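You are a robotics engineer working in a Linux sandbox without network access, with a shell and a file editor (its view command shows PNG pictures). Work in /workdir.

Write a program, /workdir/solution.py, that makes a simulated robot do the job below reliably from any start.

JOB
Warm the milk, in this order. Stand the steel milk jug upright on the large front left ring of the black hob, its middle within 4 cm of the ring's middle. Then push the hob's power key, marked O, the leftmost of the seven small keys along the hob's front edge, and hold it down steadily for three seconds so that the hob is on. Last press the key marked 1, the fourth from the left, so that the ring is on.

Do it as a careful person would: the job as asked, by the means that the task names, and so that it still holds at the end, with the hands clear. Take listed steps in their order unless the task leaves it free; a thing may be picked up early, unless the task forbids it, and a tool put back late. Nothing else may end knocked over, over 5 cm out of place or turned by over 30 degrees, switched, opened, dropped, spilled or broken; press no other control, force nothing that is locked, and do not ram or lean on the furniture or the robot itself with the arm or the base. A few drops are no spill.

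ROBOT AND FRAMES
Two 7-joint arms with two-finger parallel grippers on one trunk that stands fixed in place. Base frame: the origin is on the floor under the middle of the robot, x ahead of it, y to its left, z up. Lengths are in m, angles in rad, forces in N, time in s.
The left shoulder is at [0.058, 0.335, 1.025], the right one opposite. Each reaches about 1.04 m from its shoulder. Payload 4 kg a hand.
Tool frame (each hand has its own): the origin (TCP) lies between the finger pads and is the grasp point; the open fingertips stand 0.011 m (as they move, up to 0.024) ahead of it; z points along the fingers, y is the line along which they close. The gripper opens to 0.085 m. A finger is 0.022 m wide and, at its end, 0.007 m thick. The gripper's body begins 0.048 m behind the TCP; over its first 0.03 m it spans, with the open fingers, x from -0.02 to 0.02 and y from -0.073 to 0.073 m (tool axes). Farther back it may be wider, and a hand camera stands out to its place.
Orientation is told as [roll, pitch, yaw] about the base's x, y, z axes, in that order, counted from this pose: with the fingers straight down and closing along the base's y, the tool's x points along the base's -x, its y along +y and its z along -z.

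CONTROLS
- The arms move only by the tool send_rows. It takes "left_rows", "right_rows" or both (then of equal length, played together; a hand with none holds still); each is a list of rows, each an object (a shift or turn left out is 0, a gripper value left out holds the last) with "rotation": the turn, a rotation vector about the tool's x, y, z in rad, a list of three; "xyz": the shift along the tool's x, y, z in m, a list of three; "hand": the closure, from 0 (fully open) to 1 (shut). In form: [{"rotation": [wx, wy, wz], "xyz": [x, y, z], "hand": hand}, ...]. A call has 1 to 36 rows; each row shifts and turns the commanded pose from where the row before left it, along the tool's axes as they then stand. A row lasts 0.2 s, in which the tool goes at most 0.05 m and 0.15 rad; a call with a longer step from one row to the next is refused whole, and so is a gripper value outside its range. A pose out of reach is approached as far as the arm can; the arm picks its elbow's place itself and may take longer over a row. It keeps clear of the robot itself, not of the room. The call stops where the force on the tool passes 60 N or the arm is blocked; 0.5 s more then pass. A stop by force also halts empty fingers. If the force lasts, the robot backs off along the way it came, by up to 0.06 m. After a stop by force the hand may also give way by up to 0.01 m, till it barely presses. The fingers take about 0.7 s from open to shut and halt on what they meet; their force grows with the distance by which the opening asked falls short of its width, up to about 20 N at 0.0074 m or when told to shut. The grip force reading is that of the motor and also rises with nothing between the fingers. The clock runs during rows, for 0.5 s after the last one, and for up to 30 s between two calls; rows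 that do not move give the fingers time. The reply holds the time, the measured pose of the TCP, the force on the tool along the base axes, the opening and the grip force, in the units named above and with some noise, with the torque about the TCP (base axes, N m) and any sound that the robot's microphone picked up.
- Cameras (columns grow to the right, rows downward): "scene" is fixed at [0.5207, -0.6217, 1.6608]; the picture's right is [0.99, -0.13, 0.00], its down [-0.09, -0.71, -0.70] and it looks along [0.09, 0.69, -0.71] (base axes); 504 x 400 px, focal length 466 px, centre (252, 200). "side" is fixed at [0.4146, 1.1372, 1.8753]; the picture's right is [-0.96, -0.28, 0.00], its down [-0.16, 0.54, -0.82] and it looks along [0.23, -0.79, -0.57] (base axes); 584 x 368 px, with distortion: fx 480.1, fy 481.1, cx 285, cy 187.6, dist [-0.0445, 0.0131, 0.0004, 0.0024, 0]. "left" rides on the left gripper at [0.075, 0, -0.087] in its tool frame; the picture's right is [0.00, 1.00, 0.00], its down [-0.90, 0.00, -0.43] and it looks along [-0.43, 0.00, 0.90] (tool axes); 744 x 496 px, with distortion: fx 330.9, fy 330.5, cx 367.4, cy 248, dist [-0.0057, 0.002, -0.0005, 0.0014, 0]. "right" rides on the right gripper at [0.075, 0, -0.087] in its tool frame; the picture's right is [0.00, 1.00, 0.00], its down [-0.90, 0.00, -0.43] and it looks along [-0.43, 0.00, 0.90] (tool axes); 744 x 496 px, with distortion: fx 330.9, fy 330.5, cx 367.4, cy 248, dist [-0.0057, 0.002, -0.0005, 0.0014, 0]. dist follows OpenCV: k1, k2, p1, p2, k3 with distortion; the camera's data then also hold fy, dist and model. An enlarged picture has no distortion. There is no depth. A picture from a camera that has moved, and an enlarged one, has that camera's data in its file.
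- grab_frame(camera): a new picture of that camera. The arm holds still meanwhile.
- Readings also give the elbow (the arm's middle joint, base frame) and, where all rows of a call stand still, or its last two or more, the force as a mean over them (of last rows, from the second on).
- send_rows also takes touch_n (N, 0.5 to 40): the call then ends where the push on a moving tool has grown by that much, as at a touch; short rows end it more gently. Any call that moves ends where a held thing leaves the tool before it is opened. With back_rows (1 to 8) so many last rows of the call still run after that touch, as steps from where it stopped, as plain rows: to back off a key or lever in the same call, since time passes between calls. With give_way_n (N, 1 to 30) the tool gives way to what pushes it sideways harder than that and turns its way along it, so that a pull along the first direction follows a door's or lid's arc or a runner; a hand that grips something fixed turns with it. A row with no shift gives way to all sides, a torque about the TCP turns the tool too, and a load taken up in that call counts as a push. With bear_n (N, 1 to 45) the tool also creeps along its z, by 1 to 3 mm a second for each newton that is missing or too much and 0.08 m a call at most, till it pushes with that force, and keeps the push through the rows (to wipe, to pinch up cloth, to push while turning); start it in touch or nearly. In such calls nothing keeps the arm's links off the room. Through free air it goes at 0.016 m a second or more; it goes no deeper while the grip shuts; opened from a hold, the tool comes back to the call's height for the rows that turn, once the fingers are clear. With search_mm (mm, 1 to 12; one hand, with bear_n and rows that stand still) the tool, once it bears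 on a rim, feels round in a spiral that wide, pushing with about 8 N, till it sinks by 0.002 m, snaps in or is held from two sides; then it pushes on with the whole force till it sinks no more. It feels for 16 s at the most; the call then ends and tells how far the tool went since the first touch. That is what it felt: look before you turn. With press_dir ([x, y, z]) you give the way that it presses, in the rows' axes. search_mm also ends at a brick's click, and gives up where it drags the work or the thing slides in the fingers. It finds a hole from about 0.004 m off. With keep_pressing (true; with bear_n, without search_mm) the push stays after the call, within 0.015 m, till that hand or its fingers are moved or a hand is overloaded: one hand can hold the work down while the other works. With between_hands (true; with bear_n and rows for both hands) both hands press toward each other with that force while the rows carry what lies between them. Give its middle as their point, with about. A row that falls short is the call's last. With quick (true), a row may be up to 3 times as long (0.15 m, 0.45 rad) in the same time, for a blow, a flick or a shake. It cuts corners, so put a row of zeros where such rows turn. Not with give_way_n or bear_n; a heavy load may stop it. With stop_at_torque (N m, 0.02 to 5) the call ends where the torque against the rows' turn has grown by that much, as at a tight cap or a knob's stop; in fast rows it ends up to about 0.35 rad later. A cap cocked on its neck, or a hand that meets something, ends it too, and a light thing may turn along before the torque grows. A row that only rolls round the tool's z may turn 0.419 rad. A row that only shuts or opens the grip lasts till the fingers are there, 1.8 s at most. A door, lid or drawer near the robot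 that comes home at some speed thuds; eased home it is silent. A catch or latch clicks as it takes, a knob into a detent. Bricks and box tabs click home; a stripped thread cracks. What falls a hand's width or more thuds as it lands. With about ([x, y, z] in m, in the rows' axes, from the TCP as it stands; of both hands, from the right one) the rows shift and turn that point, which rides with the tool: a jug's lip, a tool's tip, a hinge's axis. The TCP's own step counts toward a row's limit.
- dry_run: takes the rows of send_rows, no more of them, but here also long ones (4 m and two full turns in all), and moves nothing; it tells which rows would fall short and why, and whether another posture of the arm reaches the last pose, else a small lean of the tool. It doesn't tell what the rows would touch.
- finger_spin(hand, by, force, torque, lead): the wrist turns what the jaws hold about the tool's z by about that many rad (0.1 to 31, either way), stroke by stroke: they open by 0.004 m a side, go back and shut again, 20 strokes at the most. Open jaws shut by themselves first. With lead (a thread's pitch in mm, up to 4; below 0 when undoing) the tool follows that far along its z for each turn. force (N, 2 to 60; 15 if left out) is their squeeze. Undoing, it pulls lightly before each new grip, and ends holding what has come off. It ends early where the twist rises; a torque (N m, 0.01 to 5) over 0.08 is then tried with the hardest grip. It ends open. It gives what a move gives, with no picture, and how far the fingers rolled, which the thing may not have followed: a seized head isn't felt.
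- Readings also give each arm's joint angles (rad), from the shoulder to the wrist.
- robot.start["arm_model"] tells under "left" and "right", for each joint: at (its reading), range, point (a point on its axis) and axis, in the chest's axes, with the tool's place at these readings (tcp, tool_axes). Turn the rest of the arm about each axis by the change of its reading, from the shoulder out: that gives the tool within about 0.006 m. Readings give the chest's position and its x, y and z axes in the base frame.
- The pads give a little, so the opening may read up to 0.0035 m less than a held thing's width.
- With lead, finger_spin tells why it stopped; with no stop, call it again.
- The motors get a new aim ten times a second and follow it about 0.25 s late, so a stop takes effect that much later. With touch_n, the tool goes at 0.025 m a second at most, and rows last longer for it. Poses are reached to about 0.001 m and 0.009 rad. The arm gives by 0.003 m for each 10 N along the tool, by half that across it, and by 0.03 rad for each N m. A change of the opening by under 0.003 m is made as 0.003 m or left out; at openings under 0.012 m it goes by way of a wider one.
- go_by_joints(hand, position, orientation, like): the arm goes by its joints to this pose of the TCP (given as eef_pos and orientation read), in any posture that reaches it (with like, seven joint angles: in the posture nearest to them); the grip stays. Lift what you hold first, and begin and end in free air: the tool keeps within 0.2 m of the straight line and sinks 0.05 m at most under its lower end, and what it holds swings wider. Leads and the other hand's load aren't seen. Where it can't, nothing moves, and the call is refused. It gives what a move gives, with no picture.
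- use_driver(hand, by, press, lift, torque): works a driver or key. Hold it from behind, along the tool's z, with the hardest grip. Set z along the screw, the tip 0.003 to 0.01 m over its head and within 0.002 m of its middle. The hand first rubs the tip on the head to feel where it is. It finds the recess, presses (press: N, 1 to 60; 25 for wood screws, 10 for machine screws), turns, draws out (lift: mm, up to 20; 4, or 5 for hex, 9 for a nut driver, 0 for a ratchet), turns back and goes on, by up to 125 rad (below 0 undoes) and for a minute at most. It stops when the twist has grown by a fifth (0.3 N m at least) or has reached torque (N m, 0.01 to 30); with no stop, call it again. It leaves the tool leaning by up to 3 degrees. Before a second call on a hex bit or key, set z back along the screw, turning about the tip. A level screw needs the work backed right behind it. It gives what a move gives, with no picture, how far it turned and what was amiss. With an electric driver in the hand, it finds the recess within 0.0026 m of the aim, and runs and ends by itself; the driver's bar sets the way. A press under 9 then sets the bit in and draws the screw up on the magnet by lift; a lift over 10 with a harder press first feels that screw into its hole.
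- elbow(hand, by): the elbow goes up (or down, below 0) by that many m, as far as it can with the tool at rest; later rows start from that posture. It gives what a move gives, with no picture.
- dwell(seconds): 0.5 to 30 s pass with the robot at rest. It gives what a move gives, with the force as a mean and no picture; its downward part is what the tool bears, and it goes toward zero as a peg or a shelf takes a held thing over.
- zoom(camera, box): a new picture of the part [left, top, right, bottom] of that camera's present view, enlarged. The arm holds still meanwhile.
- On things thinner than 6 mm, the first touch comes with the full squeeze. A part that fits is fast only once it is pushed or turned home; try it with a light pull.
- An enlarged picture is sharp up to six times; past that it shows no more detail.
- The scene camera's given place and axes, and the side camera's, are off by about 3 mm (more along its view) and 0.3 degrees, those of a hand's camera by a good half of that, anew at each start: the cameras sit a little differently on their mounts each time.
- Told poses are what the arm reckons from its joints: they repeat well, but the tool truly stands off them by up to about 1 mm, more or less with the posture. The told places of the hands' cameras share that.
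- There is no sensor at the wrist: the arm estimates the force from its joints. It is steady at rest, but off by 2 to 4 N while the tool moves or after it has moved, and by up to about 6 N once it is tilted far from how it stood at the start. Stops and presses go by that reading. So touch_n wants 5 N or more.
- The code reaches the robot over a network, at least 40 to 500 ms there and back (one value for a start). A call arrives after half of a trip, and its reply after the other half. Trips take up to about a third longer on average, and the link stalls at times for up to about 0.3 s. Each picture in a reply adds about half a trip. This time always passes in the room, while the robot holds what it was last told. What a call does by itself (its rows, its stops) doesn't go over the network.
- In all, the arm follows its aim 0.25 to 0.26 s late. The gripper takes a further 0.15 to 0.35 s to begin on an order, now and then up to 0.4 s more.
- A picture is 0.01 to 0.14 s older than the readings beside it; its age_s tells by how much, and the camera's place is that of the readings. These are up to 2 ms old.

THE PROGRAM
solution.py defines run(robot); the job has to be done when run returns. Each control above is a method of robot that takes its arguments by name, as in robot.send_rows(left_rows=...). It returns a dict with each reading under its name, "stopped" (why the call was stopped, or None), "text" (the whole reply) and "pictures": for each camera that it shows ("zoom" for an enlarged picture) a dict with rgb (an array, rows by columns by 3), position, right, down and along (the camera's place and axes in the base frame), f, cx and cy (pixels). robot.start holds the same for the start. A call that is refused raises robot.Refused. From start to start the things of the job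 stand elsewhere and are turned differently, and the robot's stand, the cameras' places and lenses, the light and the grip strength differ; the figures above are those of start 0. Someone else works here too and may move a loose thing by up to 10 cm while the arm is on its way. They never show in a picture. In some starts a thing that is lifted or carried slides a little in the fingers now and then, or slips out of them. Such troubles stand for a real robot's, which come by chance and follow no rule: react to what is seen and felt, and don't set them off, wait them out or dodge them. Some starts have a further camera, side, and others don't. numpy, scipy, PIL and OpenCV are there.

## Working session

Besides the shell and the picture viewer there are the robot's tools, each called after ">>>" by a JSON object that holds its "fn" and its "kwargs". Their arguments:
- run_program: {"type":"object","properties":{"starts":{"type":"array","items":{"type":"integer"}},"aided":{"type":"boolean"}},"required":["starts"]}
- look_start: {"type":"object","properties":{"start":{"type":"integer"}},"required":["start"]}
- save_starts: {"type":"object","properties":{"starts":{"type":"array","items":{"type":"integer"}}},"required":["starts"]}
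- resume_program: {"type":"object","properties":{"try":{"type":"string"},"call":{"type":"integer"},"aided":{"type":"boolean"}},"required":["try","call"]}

Start 0 reads:
t: 0.0
left_eef_pos: [0.3469, 0.5308, 1.1632]
left_orientation: [0.002, -0.002, -0.002]
left_contact_force: [0.0, 0.0, 0.0]
left_ft_torque: [0.0, 0.0, 0.0]
left_grip_width: 0.0851
left_finger_force: 0.1
left_joint angles: [-0.384, 0.08, 0.26, 1.401, -0.021, 1.66, -2.499]
left_elbow: [0.0909, 0.348, 1.4439]
right_eef_pos: [0.3197, -0.1989, 1.2031]
right_orientation: [0.001, -0.002, 0.0]
right_contact_force: [0.0, 0.0, 0.0]
right_ft_torque: [0.0, 0.0, 0.0]
right_grip_width: 0.0851
right_finger_force: 0.0
right_joint angles: [0.604, -0.044, 0.131, 1.398, 0.005, 1.785, 2.67]
right_elbow: [0.0482, -0.344, 1.445]
chest position: [0.0001, 0.0001, 1.0247]
chest axes: [[1.0, -0.0004, 0.0], [0.0004, 1.0, 0.0], [0.0, 0.0, 1.0]]
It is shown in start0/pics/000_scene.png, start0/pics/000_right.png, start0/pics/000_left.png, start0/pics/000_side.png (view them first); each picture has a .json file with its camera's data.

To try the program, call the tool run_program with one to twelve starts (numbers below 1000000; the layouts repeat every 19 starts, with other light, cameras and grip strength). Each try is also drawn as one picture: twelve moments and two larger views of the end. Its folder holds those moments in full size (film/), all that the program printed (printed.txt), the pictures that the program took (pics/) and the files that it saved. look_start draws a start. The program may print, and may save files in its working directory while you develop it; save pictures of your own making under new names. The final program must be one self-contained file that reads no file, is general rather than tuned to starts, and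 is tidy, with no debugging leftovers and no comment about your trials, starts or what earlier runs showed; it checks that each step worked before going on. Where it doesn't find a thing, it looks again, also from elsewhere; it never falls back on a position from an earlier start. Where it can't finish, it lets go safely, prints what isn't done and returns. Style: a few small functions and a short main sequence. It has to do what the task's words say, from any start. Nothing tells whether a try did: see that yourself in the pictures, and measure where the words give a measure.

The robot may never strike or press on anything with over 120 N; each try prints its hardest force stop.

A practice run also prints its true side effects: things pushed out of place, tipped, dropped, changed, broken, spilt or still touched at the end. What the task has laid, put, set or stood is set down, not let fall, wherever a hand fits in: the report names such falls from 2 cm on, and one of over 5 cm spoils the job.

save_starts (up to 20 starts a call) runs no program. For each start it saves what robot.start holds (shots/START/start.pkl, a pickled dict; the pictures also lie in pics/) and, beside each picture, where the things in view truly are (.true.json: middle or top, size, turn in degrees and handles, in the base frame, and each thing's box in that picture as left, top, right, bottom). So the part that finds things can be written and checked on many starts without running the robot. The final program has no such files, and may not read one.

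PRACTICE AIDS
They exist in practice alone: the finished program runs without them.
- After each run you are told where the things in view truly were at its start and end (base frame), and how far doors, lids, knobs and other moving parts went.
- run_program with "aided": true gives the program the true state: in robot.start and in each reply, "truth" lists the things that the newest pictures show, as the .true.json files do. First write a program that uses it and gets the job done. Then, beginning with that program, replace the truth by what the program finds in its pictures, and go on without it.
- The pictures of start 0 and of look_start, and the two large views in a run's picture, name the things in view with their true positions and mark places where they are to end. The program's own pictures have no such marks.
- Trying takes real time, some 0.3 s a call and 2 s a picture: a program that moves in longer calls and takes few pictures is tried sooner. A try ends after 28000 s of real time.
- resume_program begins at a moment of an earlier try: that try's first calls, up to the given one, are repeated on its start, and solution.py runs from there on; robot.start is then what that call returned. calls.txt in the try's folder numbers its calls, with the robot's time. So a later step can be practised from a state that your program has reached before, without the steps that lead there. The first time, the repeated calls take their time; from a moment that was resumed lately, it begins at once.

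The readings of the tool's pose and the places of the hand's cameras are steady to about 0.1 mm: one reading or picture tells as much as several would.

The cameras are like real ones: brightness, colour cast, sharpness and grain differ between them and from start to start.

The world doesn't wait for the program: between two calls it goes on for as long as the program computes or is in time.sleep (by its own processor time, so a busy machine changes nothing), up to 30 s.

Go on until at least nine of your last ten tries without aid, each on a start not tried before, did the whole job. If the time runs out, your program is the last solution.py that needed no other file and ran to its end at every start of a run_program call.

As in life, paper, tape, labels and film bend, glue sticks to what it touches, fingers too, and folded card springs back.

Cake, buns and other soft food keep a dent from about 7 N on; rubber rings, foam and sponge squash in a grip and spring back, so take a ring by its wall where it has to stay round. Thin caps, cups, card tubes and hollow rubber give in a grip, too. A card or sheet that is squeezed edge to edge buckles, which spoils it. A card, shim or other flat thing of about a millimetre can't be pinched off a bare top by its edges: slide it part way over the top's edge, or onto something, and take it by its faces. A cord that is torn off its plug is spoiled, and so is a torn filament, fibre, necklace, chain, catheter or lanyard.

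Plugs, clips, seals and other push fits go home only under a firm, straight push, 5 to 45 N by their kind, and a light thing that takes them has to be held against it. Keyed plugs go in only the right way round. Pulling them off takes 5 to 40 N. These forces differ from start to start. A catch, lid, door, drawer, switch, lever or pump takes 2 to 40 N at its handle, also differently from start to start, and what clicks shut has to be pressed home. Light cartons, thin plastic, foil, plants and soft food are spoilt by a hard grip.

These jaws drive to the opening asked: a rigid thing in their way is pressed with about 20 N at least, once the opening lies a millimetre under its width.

```bash
cd /workdir; ls -laR . | head -50; cat start0/pics/*.json; nproc; free -g; python -V; pip list 2>/dev/null
```

```text
.:
total 16
drwxr-xr-x  4 agent agent 4096 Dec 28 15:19 .
drwxr-xr-x 22 root  root  4096 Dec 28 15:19 ..
drwxr-xr-x  2 agent agent 4096 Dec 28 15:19 pics
drwxr-xr-x  3 agent agent 4096 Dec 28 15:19 start0

./pics:
total 8
drwxr-xr-x 2 agent agent 4096 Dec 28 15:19 .
drwxr-xr-x 4 agent agent 4096 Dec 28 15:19 ..

./start0:
total 12
drwxr-xr-x 3 agent agent 4096 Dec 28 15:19 .
drwxr-xr-x 4 agent agent 4096 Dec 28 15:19 ..
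drwxr-xr-x 2 agent agent 4096 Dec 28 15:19 pics

./start0/pics:
total 1720
drwxr-xr-x 2 agent agent   4096 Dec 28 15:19 .
drwxr-xr-x 3 agent agent   4096 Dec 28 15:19 ..
-rw-r--r-- 1 agent agent    273 Jan  1  1970 000_left.json
-rw-r--r-- 1 agent agent 545293 Jan  1  1970 000_left.png
-rw-r--r-- 1 agent agent    274 Jan  1  1970 000_right.json
-rw-r--r-- 1 agent agent 465487 Jan  1  1970 000_right.png
-rw-r--r-- 1 agent agent    196 Jan  1  1970 000_scene.json
-rw-r--r-- 1 agent agent 344396 Jan  1  1970 000_scene.png
-rw-r--r-- 1 agent agent    277 Jan  1  1970 000_side.json
-rw-r--r-- 1 agent agent 369468 Jan  1  1970 000_side.png
{"position": [0.2717, 0.5302, 1.2503], "right": [0.0022, 1.0, 0.0029], "down": [0.9013, -0.0032, 0.4332], "along": [0.4332, 0.0016, -0.9013], "f": 330.9, "cx": 367.4, "cy": 248.0, "fy": 330.5, "dist": [-0.0057, 0.002, -0.0005, 0.0014, 0], "model": "radial", "age_s": 0.091}{"position": [0.2453, -0.1994, 1.2901], "right": [0.0006, 1.0, 0.0019], "down": [0.9017, -0.0014, 0.4322], "along": [0.4322, 0.0014, -0.9017], "f": 330.9, "cx": 367.4, "cy": 248.0, "fy": 330.5, "dist": [-0.0057, 0.002, -0.0005, 0.0014, 0], "model": "radial", "age_s": 0.094}{"position": [0.5207, -0.6217, 1.6608], "right": [0.9916, -0.129, 0.0], "down": [-0.0921, -0.708, -0.7002], "along": [0.0904, 0.6943, -0.714], "f": 465.9, "cx": 252.0, "cy": 200.0, "age_s": 0.092}{"position": [0.4146, 1.1372, 1.8753], "right": [-0.9605, -0.2782, 0.0], "down": [-0.1577, 0.5444, -0.8239], "along": [0.2292, -0.7914, -0.5668], "f": 480.1, "cx": 285.0, "cy": 187.6, "fy": 481.1, "dist": [-0.0445, 0.0131, 0.0004, 0.0024, 0], "model": "radial", "age_s": 0.093}2
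               total        used        free      shared  buff/cache   available
Mem:               3           0           3           0           0           3
Swap:              0           0           0
Python 3.13.15
```

View /workdir/start0/pics/000_scene.png

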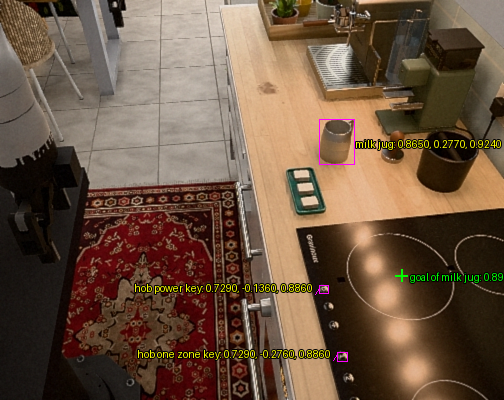

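View /workdir/start0/pics/000_right.png

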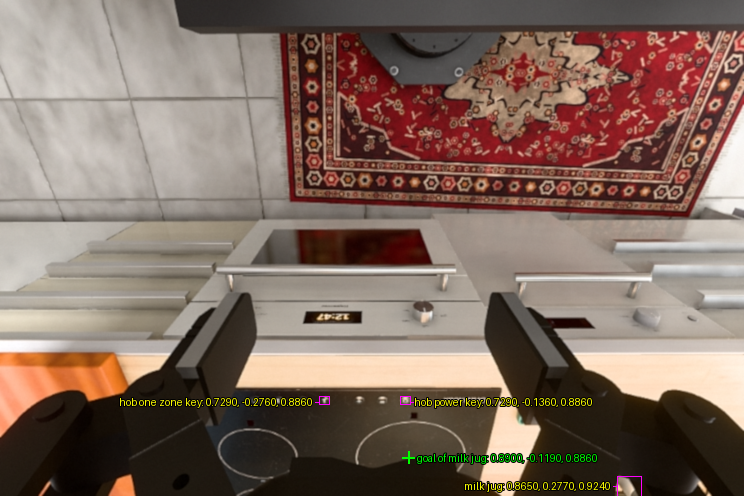

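View /workdir/start0/pics/000_left.png

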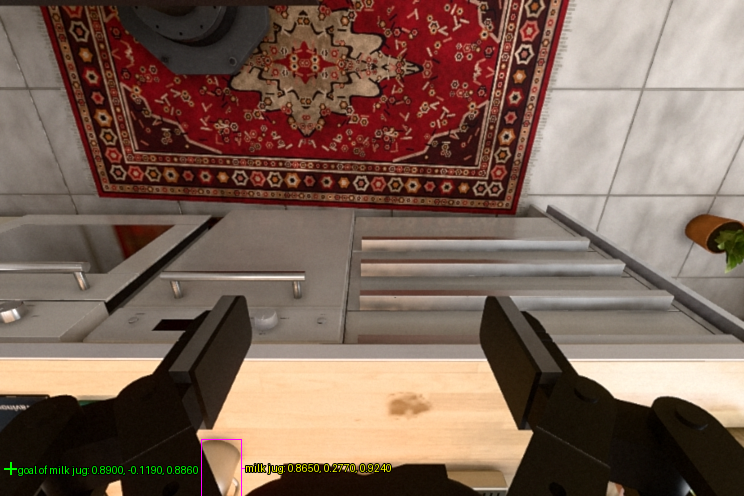

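View /workdir/start0/pics/000_side.png

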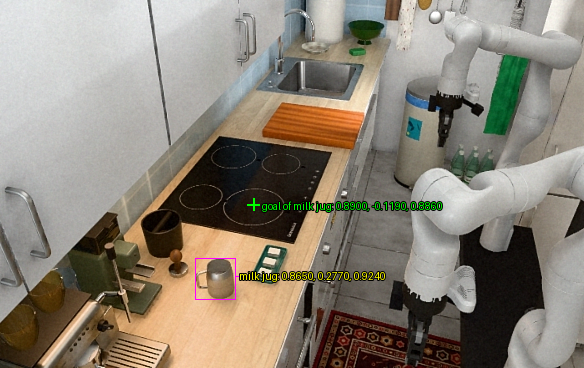

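>>> {"fn": "save_starts", "kwargs": {"starts": [0,1,2,3,4,5,6,7,8,9,10,11,12,13,14,15,16,17,18]}}

```text
shots/0: start.pkl, pics/000_scene.true.json, pics/000_right.true.json, pics/000_left.true.json, pics/000_side.true.json
shots/1: start.pkl, pics/000_scene.true.json, pics/000_right.true.json, pics/000_left.true.json, pics/000_side.true.json
shots/2: start.pkl, pics/000_scene.true.json, pics/000_right.true.json, pics/000_left.true.json, pics/000_side.true.json
shots/3: start.pkl, pics/000_scene.true.json, pics/000_right.true.json, pics/000_left.true.json, pics/000_side.true.json
shots/4: start.pkl, pics/000_scene.true.json, pics/000_right.true.json, pics/000_left.true.json, pics/000_side.true.json
shots/5: start.pkl, pics/000_scene.true.json, pics/000_right.true.json, pics/000_left.true.json, pics/000_side.true.json
shots/6: start.pkl, pics/000_scene.true.json, pics/000_right.true.json, pics/000_left.true.json, pics/000_side.true.json
shots/7: start.pkl, pics/000_scene.true.json, pics/000_right.true.json, pics/000_left.true.json, pics/000_side.true.json
shots/8: start.pkl, pics/000_scene.true.json, pics/000_right.true.json, pics/000_left.true.json, pics/000_side.true.json
shots/9: start.pkl, pics/000_scene.true.json, pics/000_right.true.json, pics/000_left.true.json, pics/000_side.true.json
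shots/10: start.pkl, pics/000_scene.true.json, pics/000_right.true.json, pics/000_left.true.json, pics/000_side.true.json
shots/11: start.pkl, pics/000_scene.true.json, pics/000_right.true.json, pics/000_left.true.json, pics/000_side.true.json
shots/12: start.pkl, pics/000_scene.true.json, pics/000_right.true.json, pics/000_left.true.json, pics/000_side.true.json
shots/13: start.pkl, pics/000_scene.true.json, pics/000_right.true.json, pics/000_left.true.json, pics/000_side.true.json
shots/14: start.pkl, pics/000_scene.true.json, pics/000_right.true.json, pics/000_left.true.json, pics/000_side.true.json
shots/15: start.pkl, pics/000_scene.true.json, pics/000_right.true.json, pics/000_left.true.json, pics/000_side.true.json
shots/16: start.pkl, pics/000_scene.true.json, pics/000_right.true.json, pics/000_left.true.json, pics/000_side.true.json
shots/17: start.pkl, pics/000_scene.true.json, pics/000_right.true.json, pics/000_left.true.json, pics/000_side.true.json
shots/18: start.pkl, pics/000_scene.true.json, pics/000_right.true.json, pics/000_left.true.json, pics/000_side.true.json
```

```bash
cd /workdir; ls shots/0 shots/0/pics shots/1/pics; for f in shots/0/pics/*.true.json; do echo $f; cat $f; echo; done; python -c "
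import pickle
s=pickle.load(open('shots/0/start.pkl','rb'))
for k,v in s.items():
    if k=='pictures':
        for c,p in v.items(): print(c,{a:(b if a!='rgb' else b.shape) for a,b in p.items()})
    else: print(k,repr(v))
"; python -c "import cv2,scipy,numpy;print(cv2.__version__,scipy.__version__,numpy.__version__)"; python -c "import matplotlib"
```

```text
shots/0:
pics
start.pkl

shots/0/pics:
000_left.json
000_left.png
000_left.true.json
000_right.json
000_right.png
000_right.true.json
000_scene.json
000_scene.png
000_scene.true.json
000_side.json
000_side.png
000_side.true.json

shots/1/pics:
000_left.json
000_left.png
000_left.true.json
000_right.json
000_right.png
000_right.true.json
000_scene.json
000_scene.png
000_scene.true.json
000_side.json
000_side.png
000_side.true.json
shots/0/pics/000_left.true.json
{"time_s": 0.0, "things": [{"name": "milk jug", "centre": [0.865, 0.277, 0.924], "size": [0.076, 0.105, 0.088], "yaw": -55.0, "tilt": 0, "foot_top_z": [0.88, 0.968], "box": [201, 439, 241, 502]}, {"name": "hob front left ring", "top": [0.89, -0.119, 0.886], "size": [0.168, 0.168], "yaw": -90.0}, {"name": "hob power key", "centre": [0.729, -0.136, 0.886], "handles": [[0.729, -0.136, 0.888]], "moves": "slides", "axis": [0.0, 0.0, -1.0], "now": -0.0, "shut_open": [0.0, 0.002]}, {"name": "hob one zone key", "centre": [0.729, -0.276, 0.886], "handles": [[0.729, -0.276, 0.888]], "moves": "slides", "axis": [0.0, 0.0, -1.0], "now": -0.0, "shut_open": [0.0, 0.002]}]}
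shots/0/pics/000_right.true.json
{"time_s": 0.0, "things": [{"name": "milk jug", "centre": [0.865, 0.277, 0.924], "size": [0.076, 0.105, 0.088], "yaw": -55.0, "tilt": 0, "foot_top_z": [0.88, 0.968], "box": [617, 476, 641, 502]}, {"name": "hob front left ring", "top": [0.89, -0.119, 0.886], "size": [0.168, 0.168], "yaw": -90.0}, {"name": "hob power key", "centre": [0.729, -0.136, 0.886], "handles": [[0.729, -0.136, 0.888]], "moves": "slides", "axis": [0.0, 0.0, -1.0], "now": -0.0, "shut_open": [0.0, 0.002], "box": [400, 396, 410, 404]}, {"name": "hob one zone key", "centre": [0.729, -0.276, 0.886], "handles": [[0.729, -0.276, 0.888]], "moves": "slides", "axis": [0.0, 0.0, -1.0], "now": -0.0, "shut_open": [0.0, 0.002], "box": [319, 396, 329, 404]}]}
shots/0/pics/000_scene.true.json
{"time_s": 0.0, "things": [{"name": "milk jug", "centre": [0.865, 0.277, 0.924], "size": [0.076, 0.105, 0.088], "yaw": -55.0, "tilt": 0, "foot_top_z": [0.88, 0.968], "box": [319, 119, 354, 164]}, {"name": "hob front left ring", "top": [0.89, -0.119, 0.886], "size": [0.168, 0.168], "yaw": -90.0}, {"name": "hob power key", "centre": [0.729, -0.136, 0.886], "handles": [[0.729, -0.136, 0.888]], "moves": "slides", "axis": [0.0, 0.0, -1.0], "now": -0.0, "shut_open": [0.0, 0.002], "box": [319, 285, 328, 293]}, {"name": "hob one zone key", "centre": [0.729, -0.276, 0.886], "handles": [[0.729, -0.276, 0.888]], "moves": "slides", "axis": [0.0, 0.0, -1.0], "now": -0.0, "shut_open": [0.0, 0.002], "box": [337, 352, 347, 361]}]}
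shots/0/pics/000_side.true.json
{"time_s": 0.0, "things": [{"name": "milk jug", "centre": [0.865, 0.277, 0.924], "size": [0.076, 0.105, 0.088], "yaw": -55.0, "tilt": 0, "foot_top_z": [0.88, 0.968], "box": [195, 258, 235, 299]}, {"name": "hob front left ring", "top": [0.89, -0.119, 0.886], "size": [0.168, 0.168], "yaw": -90.0}, {"name": "hob power key", "centre": [0.729, -0.136, 0.886], "handles": [[0.729, -0.136, 0.888]], "moves": "slides", "axis": [0.0, 0.0, -1.0], "now": -0.0, "shut_open": [0.0, 0.002]}, {"name": "hob one zone key", "centre": [0.729, -0.276, 0.886], "handles": [[0.729, -0.276, 0.888]], "moves": "slides", "axis": [0.0, 0.0, -1.0], "now": -0.0, "shut_open": [0.0, 0.002]}]}
stopped None
text 't: 0.0\nleft_eef_pos: [0.3469, 0.5308, 1.1632]\nleft_orientation: [0.002, -0.002, -0.002]\nleft_contact_force: [0.0, 0.0, 0.0]\nleft_ft_torque: [0.0, 0.0, 0.0]\nleft_grip_width: 0.0851\nleft_finger_force: 0.1\nleft_joint angles: [-0.384, 0.08, 0.26, 1.401, -0.021, 1.66, -2.499]\nleft_elbow: [0.0909, 0.348, 1.4439]\nright_eef_pos: [0.3197, -0.1989, 1.2031]\nright_orientation: [0.001, -0.002, 0.0]\nright_contact_force: [0.0, 0.0, 0.0]\nright_ft_torque: [0.0, 0.0, 0.0]\nright_grip_width: 0.0851\nright_finger_force: 0.0\nright_joint angles: [0.604, -0.044, 0.131, 1.398, 0.005, 1.785, 2.67]\nright_elbow: [0.0482, -0.344, 1.445]\nchest position: [0.0001, 0.0001, 1.0247]\nchest axes: [[1.0, -0.0004, 0.0], [0.0004, 1.0, 0.0], [0.0, 0.0, 1.0]]'
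t 0.0
left_eef_pos [0.3469, 0.5308, 1.1632]
left_orientation [0.002, -0.002, -0.002]
left_contact_force [0.0, 0.0, 0.0]
left_ft_torque [0.0, 0.0, 0.0]
left_grip_width 0.0851
left_finger_force 0.1
left_joint angles [-0.384, 0.08, 0.26, 1.401, -0.021, 1.66, -2.499]
left_elbow [0.0909, 0.348, 1.4439]
right_eef_pos [0.3197, -0.1989, 1.2031]
right_orientation [0.001, -0.002, 0.0]
right_contact_force [0.0, 0.0, 0.0]
right_ft_torque [0.0, 0.0, 0.0]
right_grip_width 0.0851
right_finger_force 0.0
right_joint angles [0.604, -0.044, 0.131, 1.398, 0.005, 1.785, 2.67]
right_elbow [0.0482, -0.344, 1.445]
chest position [0.0001, 0.0001, 1.0247]
chest axes [[1.0, -0.0004, 0.0], [0.0004, 1.0, 0.0], [0.0, 0.0, 1.0]]
scene {'position': array([ 0.5207, -0.6217,  1.6608]), 'right': array([ 0.9916, -0.129 ,  0.    ]), 'down': array([-0.0921, -0.708 , -0.7002]), 'along': array([ 0.0904,  0.6943, -0.714 ]), 'f': 465.9, 'cx': 252.0, 'cy': 200.0, 'age_s': 0.092, 'rgb': (400, 504, 3)}
right {'position': array([ 0.2453, -0.1994,  1.2901]), 'right': array([6.0e-04, 1.0e+00, 1.9e-03]), 'down': array([ 0.9017, -0.0014,  0.4322]), 'along': array([ 0.4322,  0.0014, -0.9017]), 'f': 330.9, 'cx': 367.4, 'cy': 248.0, 'fy': 330.5, 'dist': array([-0.0057,  0.002 , -0.0005,  0.0014,  0.    ]), 'model': 'radial', 'age_s': 0.094, 'rgb': (496, 744, 3)}
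left {'position': array([0.2717, 0.5302, 1.2503]), 'right': array([0.0022, 1.    , 0.0029]), 'down': array([ 0.9013, -0.0032,  0.4332]), 'along': array([ 0.4332,  0.0016, -0.9013]), 'f': 330.9, 'cx': 367.4, 'cy': 248.0, 'fy': 330.5, 'dist': array([-0.0057,  0.002 , -0.0005,  0.0014,  0.    ]), 'model': 'radial', 'age_s': 0.091, 'rgb': (496, 744, 3)}
side {'position': array([0.4146, 1.1372, 1.8753]), 'right': array([-0.9605, -0.2782,  0.    ]), 'down': array([-0.1577,  0.5444, -0.8239]), 'along': array([ 0.2292, -0.7914, -0.5668]), 'f': 480.1, 'cx': 285.0, 'cy': 187.6, 'fy': 481.1, 'dist': array([-0.0445,  0.0131,  0.0004,  0.0024,  0.    ]), 'model': 'radial', 'age_s': 0.093, 'rgb': (368, 584, 3)}
arm_model {'left': {'at': [-0.38345, 0.08098, 0.26058, 1.4008, -0.02094, 1.65946, -2.49879], 'range': [[-3.05433, 3.05433], [-2.19911, 2.19911], [-3.05433, 3.05433], [0.03491, 2.53073], [-3.05433, 3.05433], [-2.04204, 2.04204], [-3.05433, 3.05433]], 'point': [[0.06, 0.33, -0.1284], [0.058, 0.335, 0.0], [0.0714, 0.3473, 0.2097], [0.091, 0.3485, 0.4192], [0.2611, 0.4676, 0.4382], [0.3458, 0.5305, 0.4479], [0.3463, 0.5307, 0.2805]], 'axis': [[0.0, 0.0, -1.0], [-0.3741, 0.9274, 0.0], [0.075, 0.0303, 0.9967], [-0.5996, 0.8, 0.0208], [0.798, 0.5957, 0.0917], [-0.5982, 0.8013, 0.0], [0.0025, 0.0019, -1.0]], 'slides': [False, False, False, False, False, False, False], 'tcp': [0.3467, 0.531, 0.1384], 'tool_axes': [[-1.0, 0.0016, -0.0025], [0.0016, 1.0, 0.0019], [0.0025, 0.0019, -1.0]]}, 'right': {'at': [0.60388, -0.04381, 0.1316, 1.39871, 0.00576, 1.78477, 2.67018], 'range': [[-3.05433, 3.05433], [-2.19911, 2.19911], [-3.05433, 3.05433], [0.03491, 2.53073], [-3.05433, 3.05433], [-2.04204, 2.04204], [-3.05433, 3.05433]], 'point': [[0.06, -0.33, -0.1284], [0.0631, -0.3344, 0.0], [0.0591,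 -0.3449, 0.2102], [0.0486, -0.3445, 0.4204], [0.2271, -0.2464, 0.465], [0.3193, -0.1993, 0.4877], [0.3194, -0.199, 0.3202]], 'axis': [[0.0, 0.0, 1.0], [-0.5678, 0.8232, 0.0], [0.0361, 0.0249, -0.999], [-0.455, 0.8905, 0.0058], [-0.8705, -0.4433, -0.2139], [-0.4539, 0.8911, 0.0002], [-0.0013, -0.0009, 1.0]], 'slides': [False, False, False, False, False, False, False], 'tcp': [0.3196, -0.1988, 0.1782], 'tool_axes': [[-1.0, 0.0002, -0.0013], [0.0002, 1.0, 0.0009], [0.0013, 0.0009, -1.0]]}}
4.12.0 1.16.1 2.3.5Traceback (most recent call last):
  File "<string>", line 1, in <module>
    import matplotlib
ModuleNotFoundError: No module named 'matplotlib'
```

```bash
cd /workdir; cat > ov.py <<'E'
import pickle,json,glob,numpy as np,cv2
from PIL import Image
for i in range(19):
    s=pickle.load(open(f'shots/{i}/start.pkl','rb'))
    th={}
    for f in glob.glob(f'shots/{i}/pics/*.true.json'):
        for t in json.load(open(f))['things']: th[t['name']]=t
    j=th['milk jug'];r=th['hob front left ring']
    print(i,list(s['pictures']),j['centre'],j['size'],j['yaw'],j['foot_top_z'],'ring',r['top'],r['size'][0],r['yaw'],th['hob power key']['centre'],th['hob one zone key']['centre'],[k for k in th if k not in('milk jug','hob front left ring','hob power key','hob one zone key')])
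    print('    ',s['left_eef_pos'],s['right_eef_pos'],s['left_orientation'],s['chest position'],{c:(p['rgb'].shape[:2],round(p['f']),p['position'].round(2).tolist()) for c,p in s['pictures'].items()})
ims=[]
for i in range(19):
    s=pickle.load(open(f'shots/{i}/start.pkl','rb'))
    im=s['pictures']['scene']['rgb'].copy()
    c=np.zeros((420,600,3),np.uint8); 
    k=min(600/im.shape[1],420/im.shape[0]); im=cv2.resize(im,None,fx=k,fy=k); c[:im.shape[0],:im.shape[1]]=im[:420,:600]
    cv2.putText(c,str(i),(5,25),0,1,(0,255,0),2)
    ims.append(c)
ims+= [ims[0]*0]*8
for n in range(3):
    Image.fromarray(np.vstack([np.hstack(ims[n*9+r*3:n*9+r*3+3]) for r in range(3)])).save(f'/tmp/ov{n}.png')
E
python ov.py
```

```text
0 ['scene', 'right', 'left', 'side'] [0.865, 0.277, 0.924] [0.076, 0.105, 0.088] -55.0 [0.88, 0.968] ring [0.89, -0.119, 0.886] 0.168 -90.0 [0.729, -0.136, 0.886] [0.729, -0.276, 0.886] []
     [0.3469, 0.5308, 1.1632] [0.3197, -0.1989, 1.2031] [0.002, -0.002, -0.002] [0.0001, 0.0001, 1.0247] {'scene': ((400, 504), 466, [0.52, -0.62, 1.66]), 'right': ((496, 744), 331, [0.25, -0.2, 1.29]), 'left': ((496, 744), 331, [0.27, 0.53, 1.25]), 'side': ((368, 584), 480, [0.41, 1.14, 1.88])}
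1 ['scene', 'right', 'left', 'side'] [0.825, 0.139, 0.924] [0.076, 0.105, 0.088] -166.0 [0.88, 0.968] ring [0.84, -0.119, 0.886] 0.168 -90.0 [0.679, -0.136, 0.886] [0.679, -0.276, 0.886] ['hob plus key', 'hob minus key', 'hob two zone key', 'hob three zone key', 'hob four zone key', 'dishwasher tablet']
     [0.3595, 0.1114, 1.1818] [0.3982, -0.2299, 1.1751] [0.0, 0.0, 0.0] [0.0001, 0.0001, 1.0248] {'scene': ((400, 504), 536, [0.39, 0.57, 1.52]), 'right': ((496, 744), 331, [0.32, -0.23, 1.26]), 'left': ((496, 744), 331, [0.28, 0.11, 1.27]), 'side': ((368, 584), 438, [0.89, -0.65, 1.52])}
2 ['scene', 'right', 'left', 'side'] [0.779, 0.334, 0.924] [0.076, 0.105, 0.088] 89.0 [0.88, 0.968] ring [0.84, -0.119, 0.886] 0.168 -90.0 [0.679, -0.136, 0.886] [0.679, -0.276, 0.886] []
     [0.3461, 0.5318, 1.1961] [0.3389, -0.1647, 1.1951] [0.0, 0.002, 0.0] [0.0001, -0.0001, 1.0249] {'scene': ((400, 504), 435, [0.55, -0.44, 1.84]), 'right': ((496, 744), 331, [0.26, -0.17, 1.28]), 'left': ((496, 744), 331, [0.27, 0.53, 1.28]), 'side': ((368, 584), 480, [0.44, 0.88, 2.13])}
3 ['scene', 'right', 'left', 'side'] [0.814, 0.358, 0.924] [0.076, 0.105, 0.088] 20.0 [0.88, 0.968] ring [0.84, -0.019, 0.886] 0.168 -90.0 [0.679, -0.036, 0.886] [0.679, -0.176, 0.886] ['hob two zone key', 'hob three zone key', 'hob plus key', 'hob four zone key', 'hob minus key', 'oven temperature dial', 'oven mode dial']
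     [0.3208, 0.5641, 1.1836] [0.4163, -0.1974, 1.1176] [0.004, -0.001, -0.007] [-0.0001, -0.0001, 1.0248] {'scene': ((400, 504), 550, [0.26, 1.11, 1.91]), 'right': ((496, 744), 331, [0.34, -0.2, 1.21]), 'left': ((496, 744), 331, [0.25, 0.57, 1.27]), 'side': ((368, 584), 381, [0.61, -0.54, 1.69])}
4 ['scene', 'right', 'left', 'side'] [0.842, 0.374, 0.924] [0.076, 0.105, 0.088] 115.0 [0.88, 0.968] ring [0.89, -0.069, 0.886] 0.168 -90.0 [0.729, -0.086, 0.886] [0.729, -0.226, 0.886] ['hob plus key', 'hob minus key', 'hob two zone key', 'hob three zone key', 'oven mode dial', 'hob four zone key', 'oven temperature dial']
     [0.3276, 0.5532, 1.1499] [0.4247, -0.1761, 1.1179] [0.002, -0.002, 0.0] [0.0001, -0.0, 1.0248] {'scene': ((400, 504), 389, [0.7, -0.41, 1.84]), 'right': ((496, 744), 331, [0.35, -0.18, 1.21]), 'left': ((496, 744), 331, [0.25, 0.55, 1.24]), 'side': ((368, 584), 480, [0.39, 0.67, 1.84])}
5 ['scene', 'right', 'left', 'side'] [0.795, 0.321, 0.924] [0.076, 0.105, 0.088] 97.0 [0.88, 0.968] ring [0.84, -0.068, 0.886] 0.168 -90.0 [0.679, -0.086, 0.886] [0.679, -0.226, 0.886] ['hob two zone key', 'hob three zone key', 'hob plus key', 'hob four zone key', 'hob minus key']
     [0.3344, 0.5474, 1.1917] [0.3857, -0.2505, 1.1726] [0.0, 0.0, 0.0] [0.0001, 0.0001, 1.0247] {'scene': ((400, 504), 546, [0.49, 0.98, 1.53]), 'right': ((496, 744), 331, [0.31, -0.25, 1.26]), 'left': ((496, 744), 331, [0.26, 0.55, 1.28]), 'side': ((368, 584), 392, [0.77, -0.69, 1.53])}
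6 ['scene', 'right', 'left', 'side'] [0.85, 0.376, 0.924] [0.076, 0.105, 0.088] 13.0 [0.88, 0.968] ring [0.84, -0.069, 0.886] 0.168 -90.0 [0.679, -0.086, 0.886] [0.679, -0.226, 0.886] ['hob two zone key', 'hob plus key', 'hob three zone key', 'hob minus key', 'hob four zone key', 'oven temperature dial', 'oven mode dial']
     [0.3321, 0.5499, 1.2103] [0.4026, -0.2229, 1.1179] [0.0, 0.0, 0.0] [-0.0, 0.0001, 1.0248] {'scene': ((400, 504), 392, [0.75, -0.58, 1.66]), 'right': ((496, 744), 331, [0.33, -0.22, 1.21]), 'left': ((496, 744), 331, [0.26, 0.55, 1.3]), 'side': ((368, 584), 459, [0.51, 0.91, 1.66])}
7 ['scene', 'right', 'left', 'side'] [0.712, 0.334, 0.924] [0.076, 0.105, 0.088] 68.0 [0.88, 0.968] ring [0.84, -0.069, 0.886] 0.168 -90.0 [0.679, -0.086, 0.886] [0.679, -0.226, 0.886] ['hob plus key', 'hob two zone key', 'hob minus key', 'hob three zone key', 'hob four zone key', 'oven mode dial', 'oven temperature dial']
     [0.3343, 0.5476, 1.1934] [0.4154, -0.1973, 1.1174] [0.0, 0.0, 0.0] [0.0, -0.0001, 1.0249] {'scene': ((400, 504), 550, [0.55, 0.98, 1.55]), 'right': ((496, 744), 331, [0.34, -0.2, 1.2]), 'left': ((496, 744), 331, [0.26, 0.55, 1.28]), 'side': ((368, 584), 428, [0.46, -0.39, 1.83])}
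8 ['scene', 'right', 'left', 'side'] [0.818, 0.217, 0.924] [0.076, 0.105, 0.088] -121.0 [0.88, 0.968] ring [0.84, -0.068, 0.886] 0.168 -90.0 [0.679, -0.086, 0.886] [0.679, -0.226, 0.886] ['hob two zone key', 'hob three zone key', 'hob plus key', 'hob four zone key', 'hob minus key']
     [0.3378, 0.5416, 1.1173] [0.3855, -0.2505, 1.1638] [0.0, 0.0, 0.0] [-0.0001, -0.0001, 1.0247] {'scene': ((400, 504), 464, [0.72, -0.66, 1.56]), 'right': ((496, 744), 331, [0.31, -0.25, 1.25]), 'left': ((496, 744), 331, [0.26, 0.54, 1.2]), 'side': ((368, 584), 472, [0.54, 0.95, 1.56])}
9 ['scene', 'right', 'left', 'side'] [0.885, -0.366, 0.924] [0.076, 0.105, 0.088] -23.0 [0.88, 0.968] ring [0.616, -0.642, 0.886] 0.168 -135.0 [0.49, -0.541, 0.886] [0.391, -0.64, 0.886] ['hob minus key', 'hob plus key', 'oven mode dial', 'hob two zone key', 'dishwasher tablet', 'hob three zone key', 'tablet dish', 'hob four zone key']
     [0.4574, -0.0481, 1.157] [0.3782, -0.3905, 1.1513] [0.0, 0.0, 0.0] [-0.0001, 0.0, 1.0248] {'scene': ((400, 504), 550, [-0.29, -0.77, 1.86]), 'right': ((496, 744), 331, [0.3, -0.39, 1.24]), 'left': ((496, 744), 331, [0.38, -0.05, 1.24]), 'side': ((368, 584), 480, [0.79, 0.25, 1.63])}
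10 ['scene', 'right', 'left', 'side'] [0.721, 0.394, 0.924] [0.076, 0.105, 0.088] -24.0 [0.88, 0.968] ring [0.84, -0.069, 0.886] 0.168 -90.0 [0.679, -0.086, 0.886] [0.679, -0.226, 0.886] ['dishwasher tablet', 'tablet dish', 'dishwasher start button', 'oven mode dial', 'hob minus key']
     [0.4389, 0.1365, 1.1171] [0.3491, -0.1389, 1.205] [0.0, 0.002, -0.004] [0.0001, -0.0, 1.0249] {'scene': ((400, 504), 421, [0.66, -0.55, 1.62]), 'right': ((496, 744), 331, [0.28, -0.14, 1.29]), 'left': ((496, 744), 331, [0.36, 0.14, 1.2]), 'side': ((368, 584), 480, [0.69, -1.21, 1.99])}
11 ['scene', 'right', 'left', 'side'] [0.848, -0.3, 0.924] [0.076, 0.105, 0.088] 140.0 [0.88, 0.968] ring [0.616, -0.642, 0.886] 0.168 -135.0 [0.49, -0.541, 0.886] [0.391, -0.64, 0.886] ['hob minus key', 'hob plus key']
     [0.46, -0.0134, 1.1681] [0.2611, -0.3784, 1.2346] [0.0, 0.0, 0.001] [0.0001, -0.0, 1.0247] {'scene': ((400, 504), 380, [0.89, 0.04, 1.71]), 'right': ((496, 744), 331, [0.19, -0.38, 1.32]), 'left': ((496, 744), 331, [0.38, -0.01, 1.26]), 'side': ((368, 584), 374, [0.21, -0.79, 1.7])}
12 ['scene', 'right', 'left', 'side'] [0.842, 0.214, 0.924] [0.076, 0.105, 0.088] 132.0 [0.88, 0.968] ring [0.84, -0.068, 0.886] 0.168 -90.0 [0.679, -0.086, 0.886] [0.679, -0.226, 0.886] ['hob plus key', 'hob minus key', 'hob two zone key', 'hob three zone key', 'hob four zone key', 'oven mode dial', 'oven temperature dial']
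     [0.3364, 0.5424, 1.1177] [0.4175, -0.1922, 1.1179] [0.0, 0.0, 0.0] [-0.0, 0.0, 1.0247] {'scene': ((400, 504), 404, [0.75, -0.48, 1.75]), 'right': ((496, 744), 331, [0.34, -0.19, 1.21]), 'left': ((496, 744), 331, [0.26, 0.54, 1.21]), 'side': ((368, 584), 480, [0.27, 0.7, 1.75])}
13 ['scene', 'right', 'left', 'side'] [0.742, 0.398, 0.924] [0.076, 0.105, 0.088] 125.0 [0.88, 0.968] ring [0.84, -0.069, 0.886] 0.168 -90.0 [0.679, -0.086, 0.886] [0.679, -0.226, 0.886] []
     [0.3304, 0.5522, 1.1718] [0.3294, -0.1816, 1.2213] [0.0, 0.0, 0.0] [0.0, 0.0001, 1.0248] {'scene': ((400, 504), 445, [0.92, -0.61, 1.54]), 'right': ((496, 744), 331, [0.25, -0.18, 1.31]), 'left': ((496, 744), 331, [0.26, 0.55, 1.26]), 'side': ((368, 584), 434, [0.65, 0.99, 1.54])}
14 ['scene', 'right', 'left', 'side'] [0.888, 0.186, 0.924] [0.076, 0.105, 0.088] 93.0 [0.88, 0.968] ring [0.84, -0.019, 0.886] 0.168 -90.0 [0.679, -0.036, 0.886] [0.679, -0.176, 0.886] ['dishwasher tablet', 'tablet dish', 'oven mode dial', 'dishwasher start button', 'hob minus key', 'hob plus key']
     [0.4295, 0.1652, 1.118] [0.3232, -0.1926, 1.2033] [0.0, -0.004, 0.0] [-0.0001, 0.0002, 1.0248] {'scene': ((400, 504), 449, [0.89, -0.66, 1.51]), 'right': ((496, 744), 331, [0.25, -0.19, 1.29]), 'left': ((496, 744), 331, [0.35, 0.17, 1.2]), 'side': ((368, 584), 480, [0.22, -0.37, 1.7])}
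15 ['scene', 'right', 'left', 'side'] [0.847, 0.23, 0.924] [0.076, 0.105, 0.088] -157.0 [0.88, 0.968] ring [0.84, -0.068, 0.886] 0.168 -90.0 [0.679, -0.086, 0.886] [0.679, -0.226, 0.886] ['hob two zone key', 'hob three zone key', 'hob plus key', 'hob four zone key', 'hob minus key', 'oven temperature dial']
     [0.3357, 0.5434, 1.155] [0.3875, -0.248, 1.1524] [0.0, 0.0, 0.0] [0.0001, -0.0, 1.0247] {'scene': ((400, 504), 550, [0.51, 0.82, 1.73]), 'right': ((496, 744), 331, [0.31, -0.25, 1.24]), 'left': ((496, 744), 331, [0.26, 0.54, 1.24]), 'side': ((368, 584), 435, [0.49, -0.5, 1.75])}
16 ['scene', 'right', 'left', 'side'] [0.8, 0.414, 0.924] [0.076, 0.105, 0.088] 111.0 [0.88, 0.968] ring [0.84, -0.068, 0.886] 0.168 -90.0 [0.679, -0.086, 0.886] [0.679, -0.226, 0.886] ['hob plus key', 'hob two zone key', 'hob minus key', 'hob three zone key', 'hob four zone key', 'oven mode dial', 'oven temperature dial', 'dishwasher tablet', 'tablet dish']
     [0.3577, 0.1159, 1.162] [0.4123, -0.2013, 1.1172] [0.0, 0.0, 0.0] [0.0002, 0.0001, 1.0247] {'scene': ((400, 504), 470, [0.96, -0.57, 1.5]), 'right': ((496, 744), 331, [0.34, -0.2, 1.2]), 'left': ((496, 744), 331, [0.28, 0.12, 1.25]), 'side': ((368, 584), 357, [0.62, 0.8, 1.63])}
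17 ['scene', 'right', 'left', 'side'] [0.874, 0.358, 0.924] [0.076, 0.105, 0.088] -81.0 [0.88, 0.968] ring [0.89, -0.068, 0.886] 0.168 -90.0 [0.729, -0.086, 0.886] [0.729, -0.226, 0.886] ['hob plus key', 'hob minus key', 'hob two zone key', 'hob three zone key', 'hob four zone key', 'oven mode dial', 'oven temperature dial']
     [0.3633, 0.0978, 1.1397] [0.4191, -0.1893, 1.1174] [0.0, 0.0, 0.003] [-0.0, -0.0001, 1.0248] {'scene': ((400, 504), 411, [0.7, 0.74, 1.65]), 'right': ((496, 744), 331, [0.34, -0.19, 1.2]), 'left': ((496, 744), 331, [0.29, 0.1, 1.23]), 'side': ((368, 584), 440, [0.92, -0.61, 1.53])}
18 ['scene', 'right', 'left', 'side'] [0.85, 0.362, 0.924] [0.076, 0.105, 0.088] -22.0 [0.88, 0.968] ring [0.84, -0.069, 0.886] 0.168 -90.0 [0.679, -0.086, 0.886] [0.679, -0.226, 0.886] ['hob plus key', 'hob minus key', 'hob two zone key', 'hob three zone key', 'hob four zone key', 'oven mode dial']
     [0.3322, 0.5493, 1.187] [0.4197, -0.1866, 1.1596] [0.0, 0.0, 0.0] [-0.0003, 0.0001, 1.0248] {'scene': ((400, 504), 410, [0.77, -0.61, 1.61]), 'right': ((496, 744), 331, [0.34, -0.19, 1.25]), 'left': ((496, 744), 331, [0.26, 0.55, 1.27]), 'side': ((368, 584), 454, [0.52, 0.73, 1.82])}
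```

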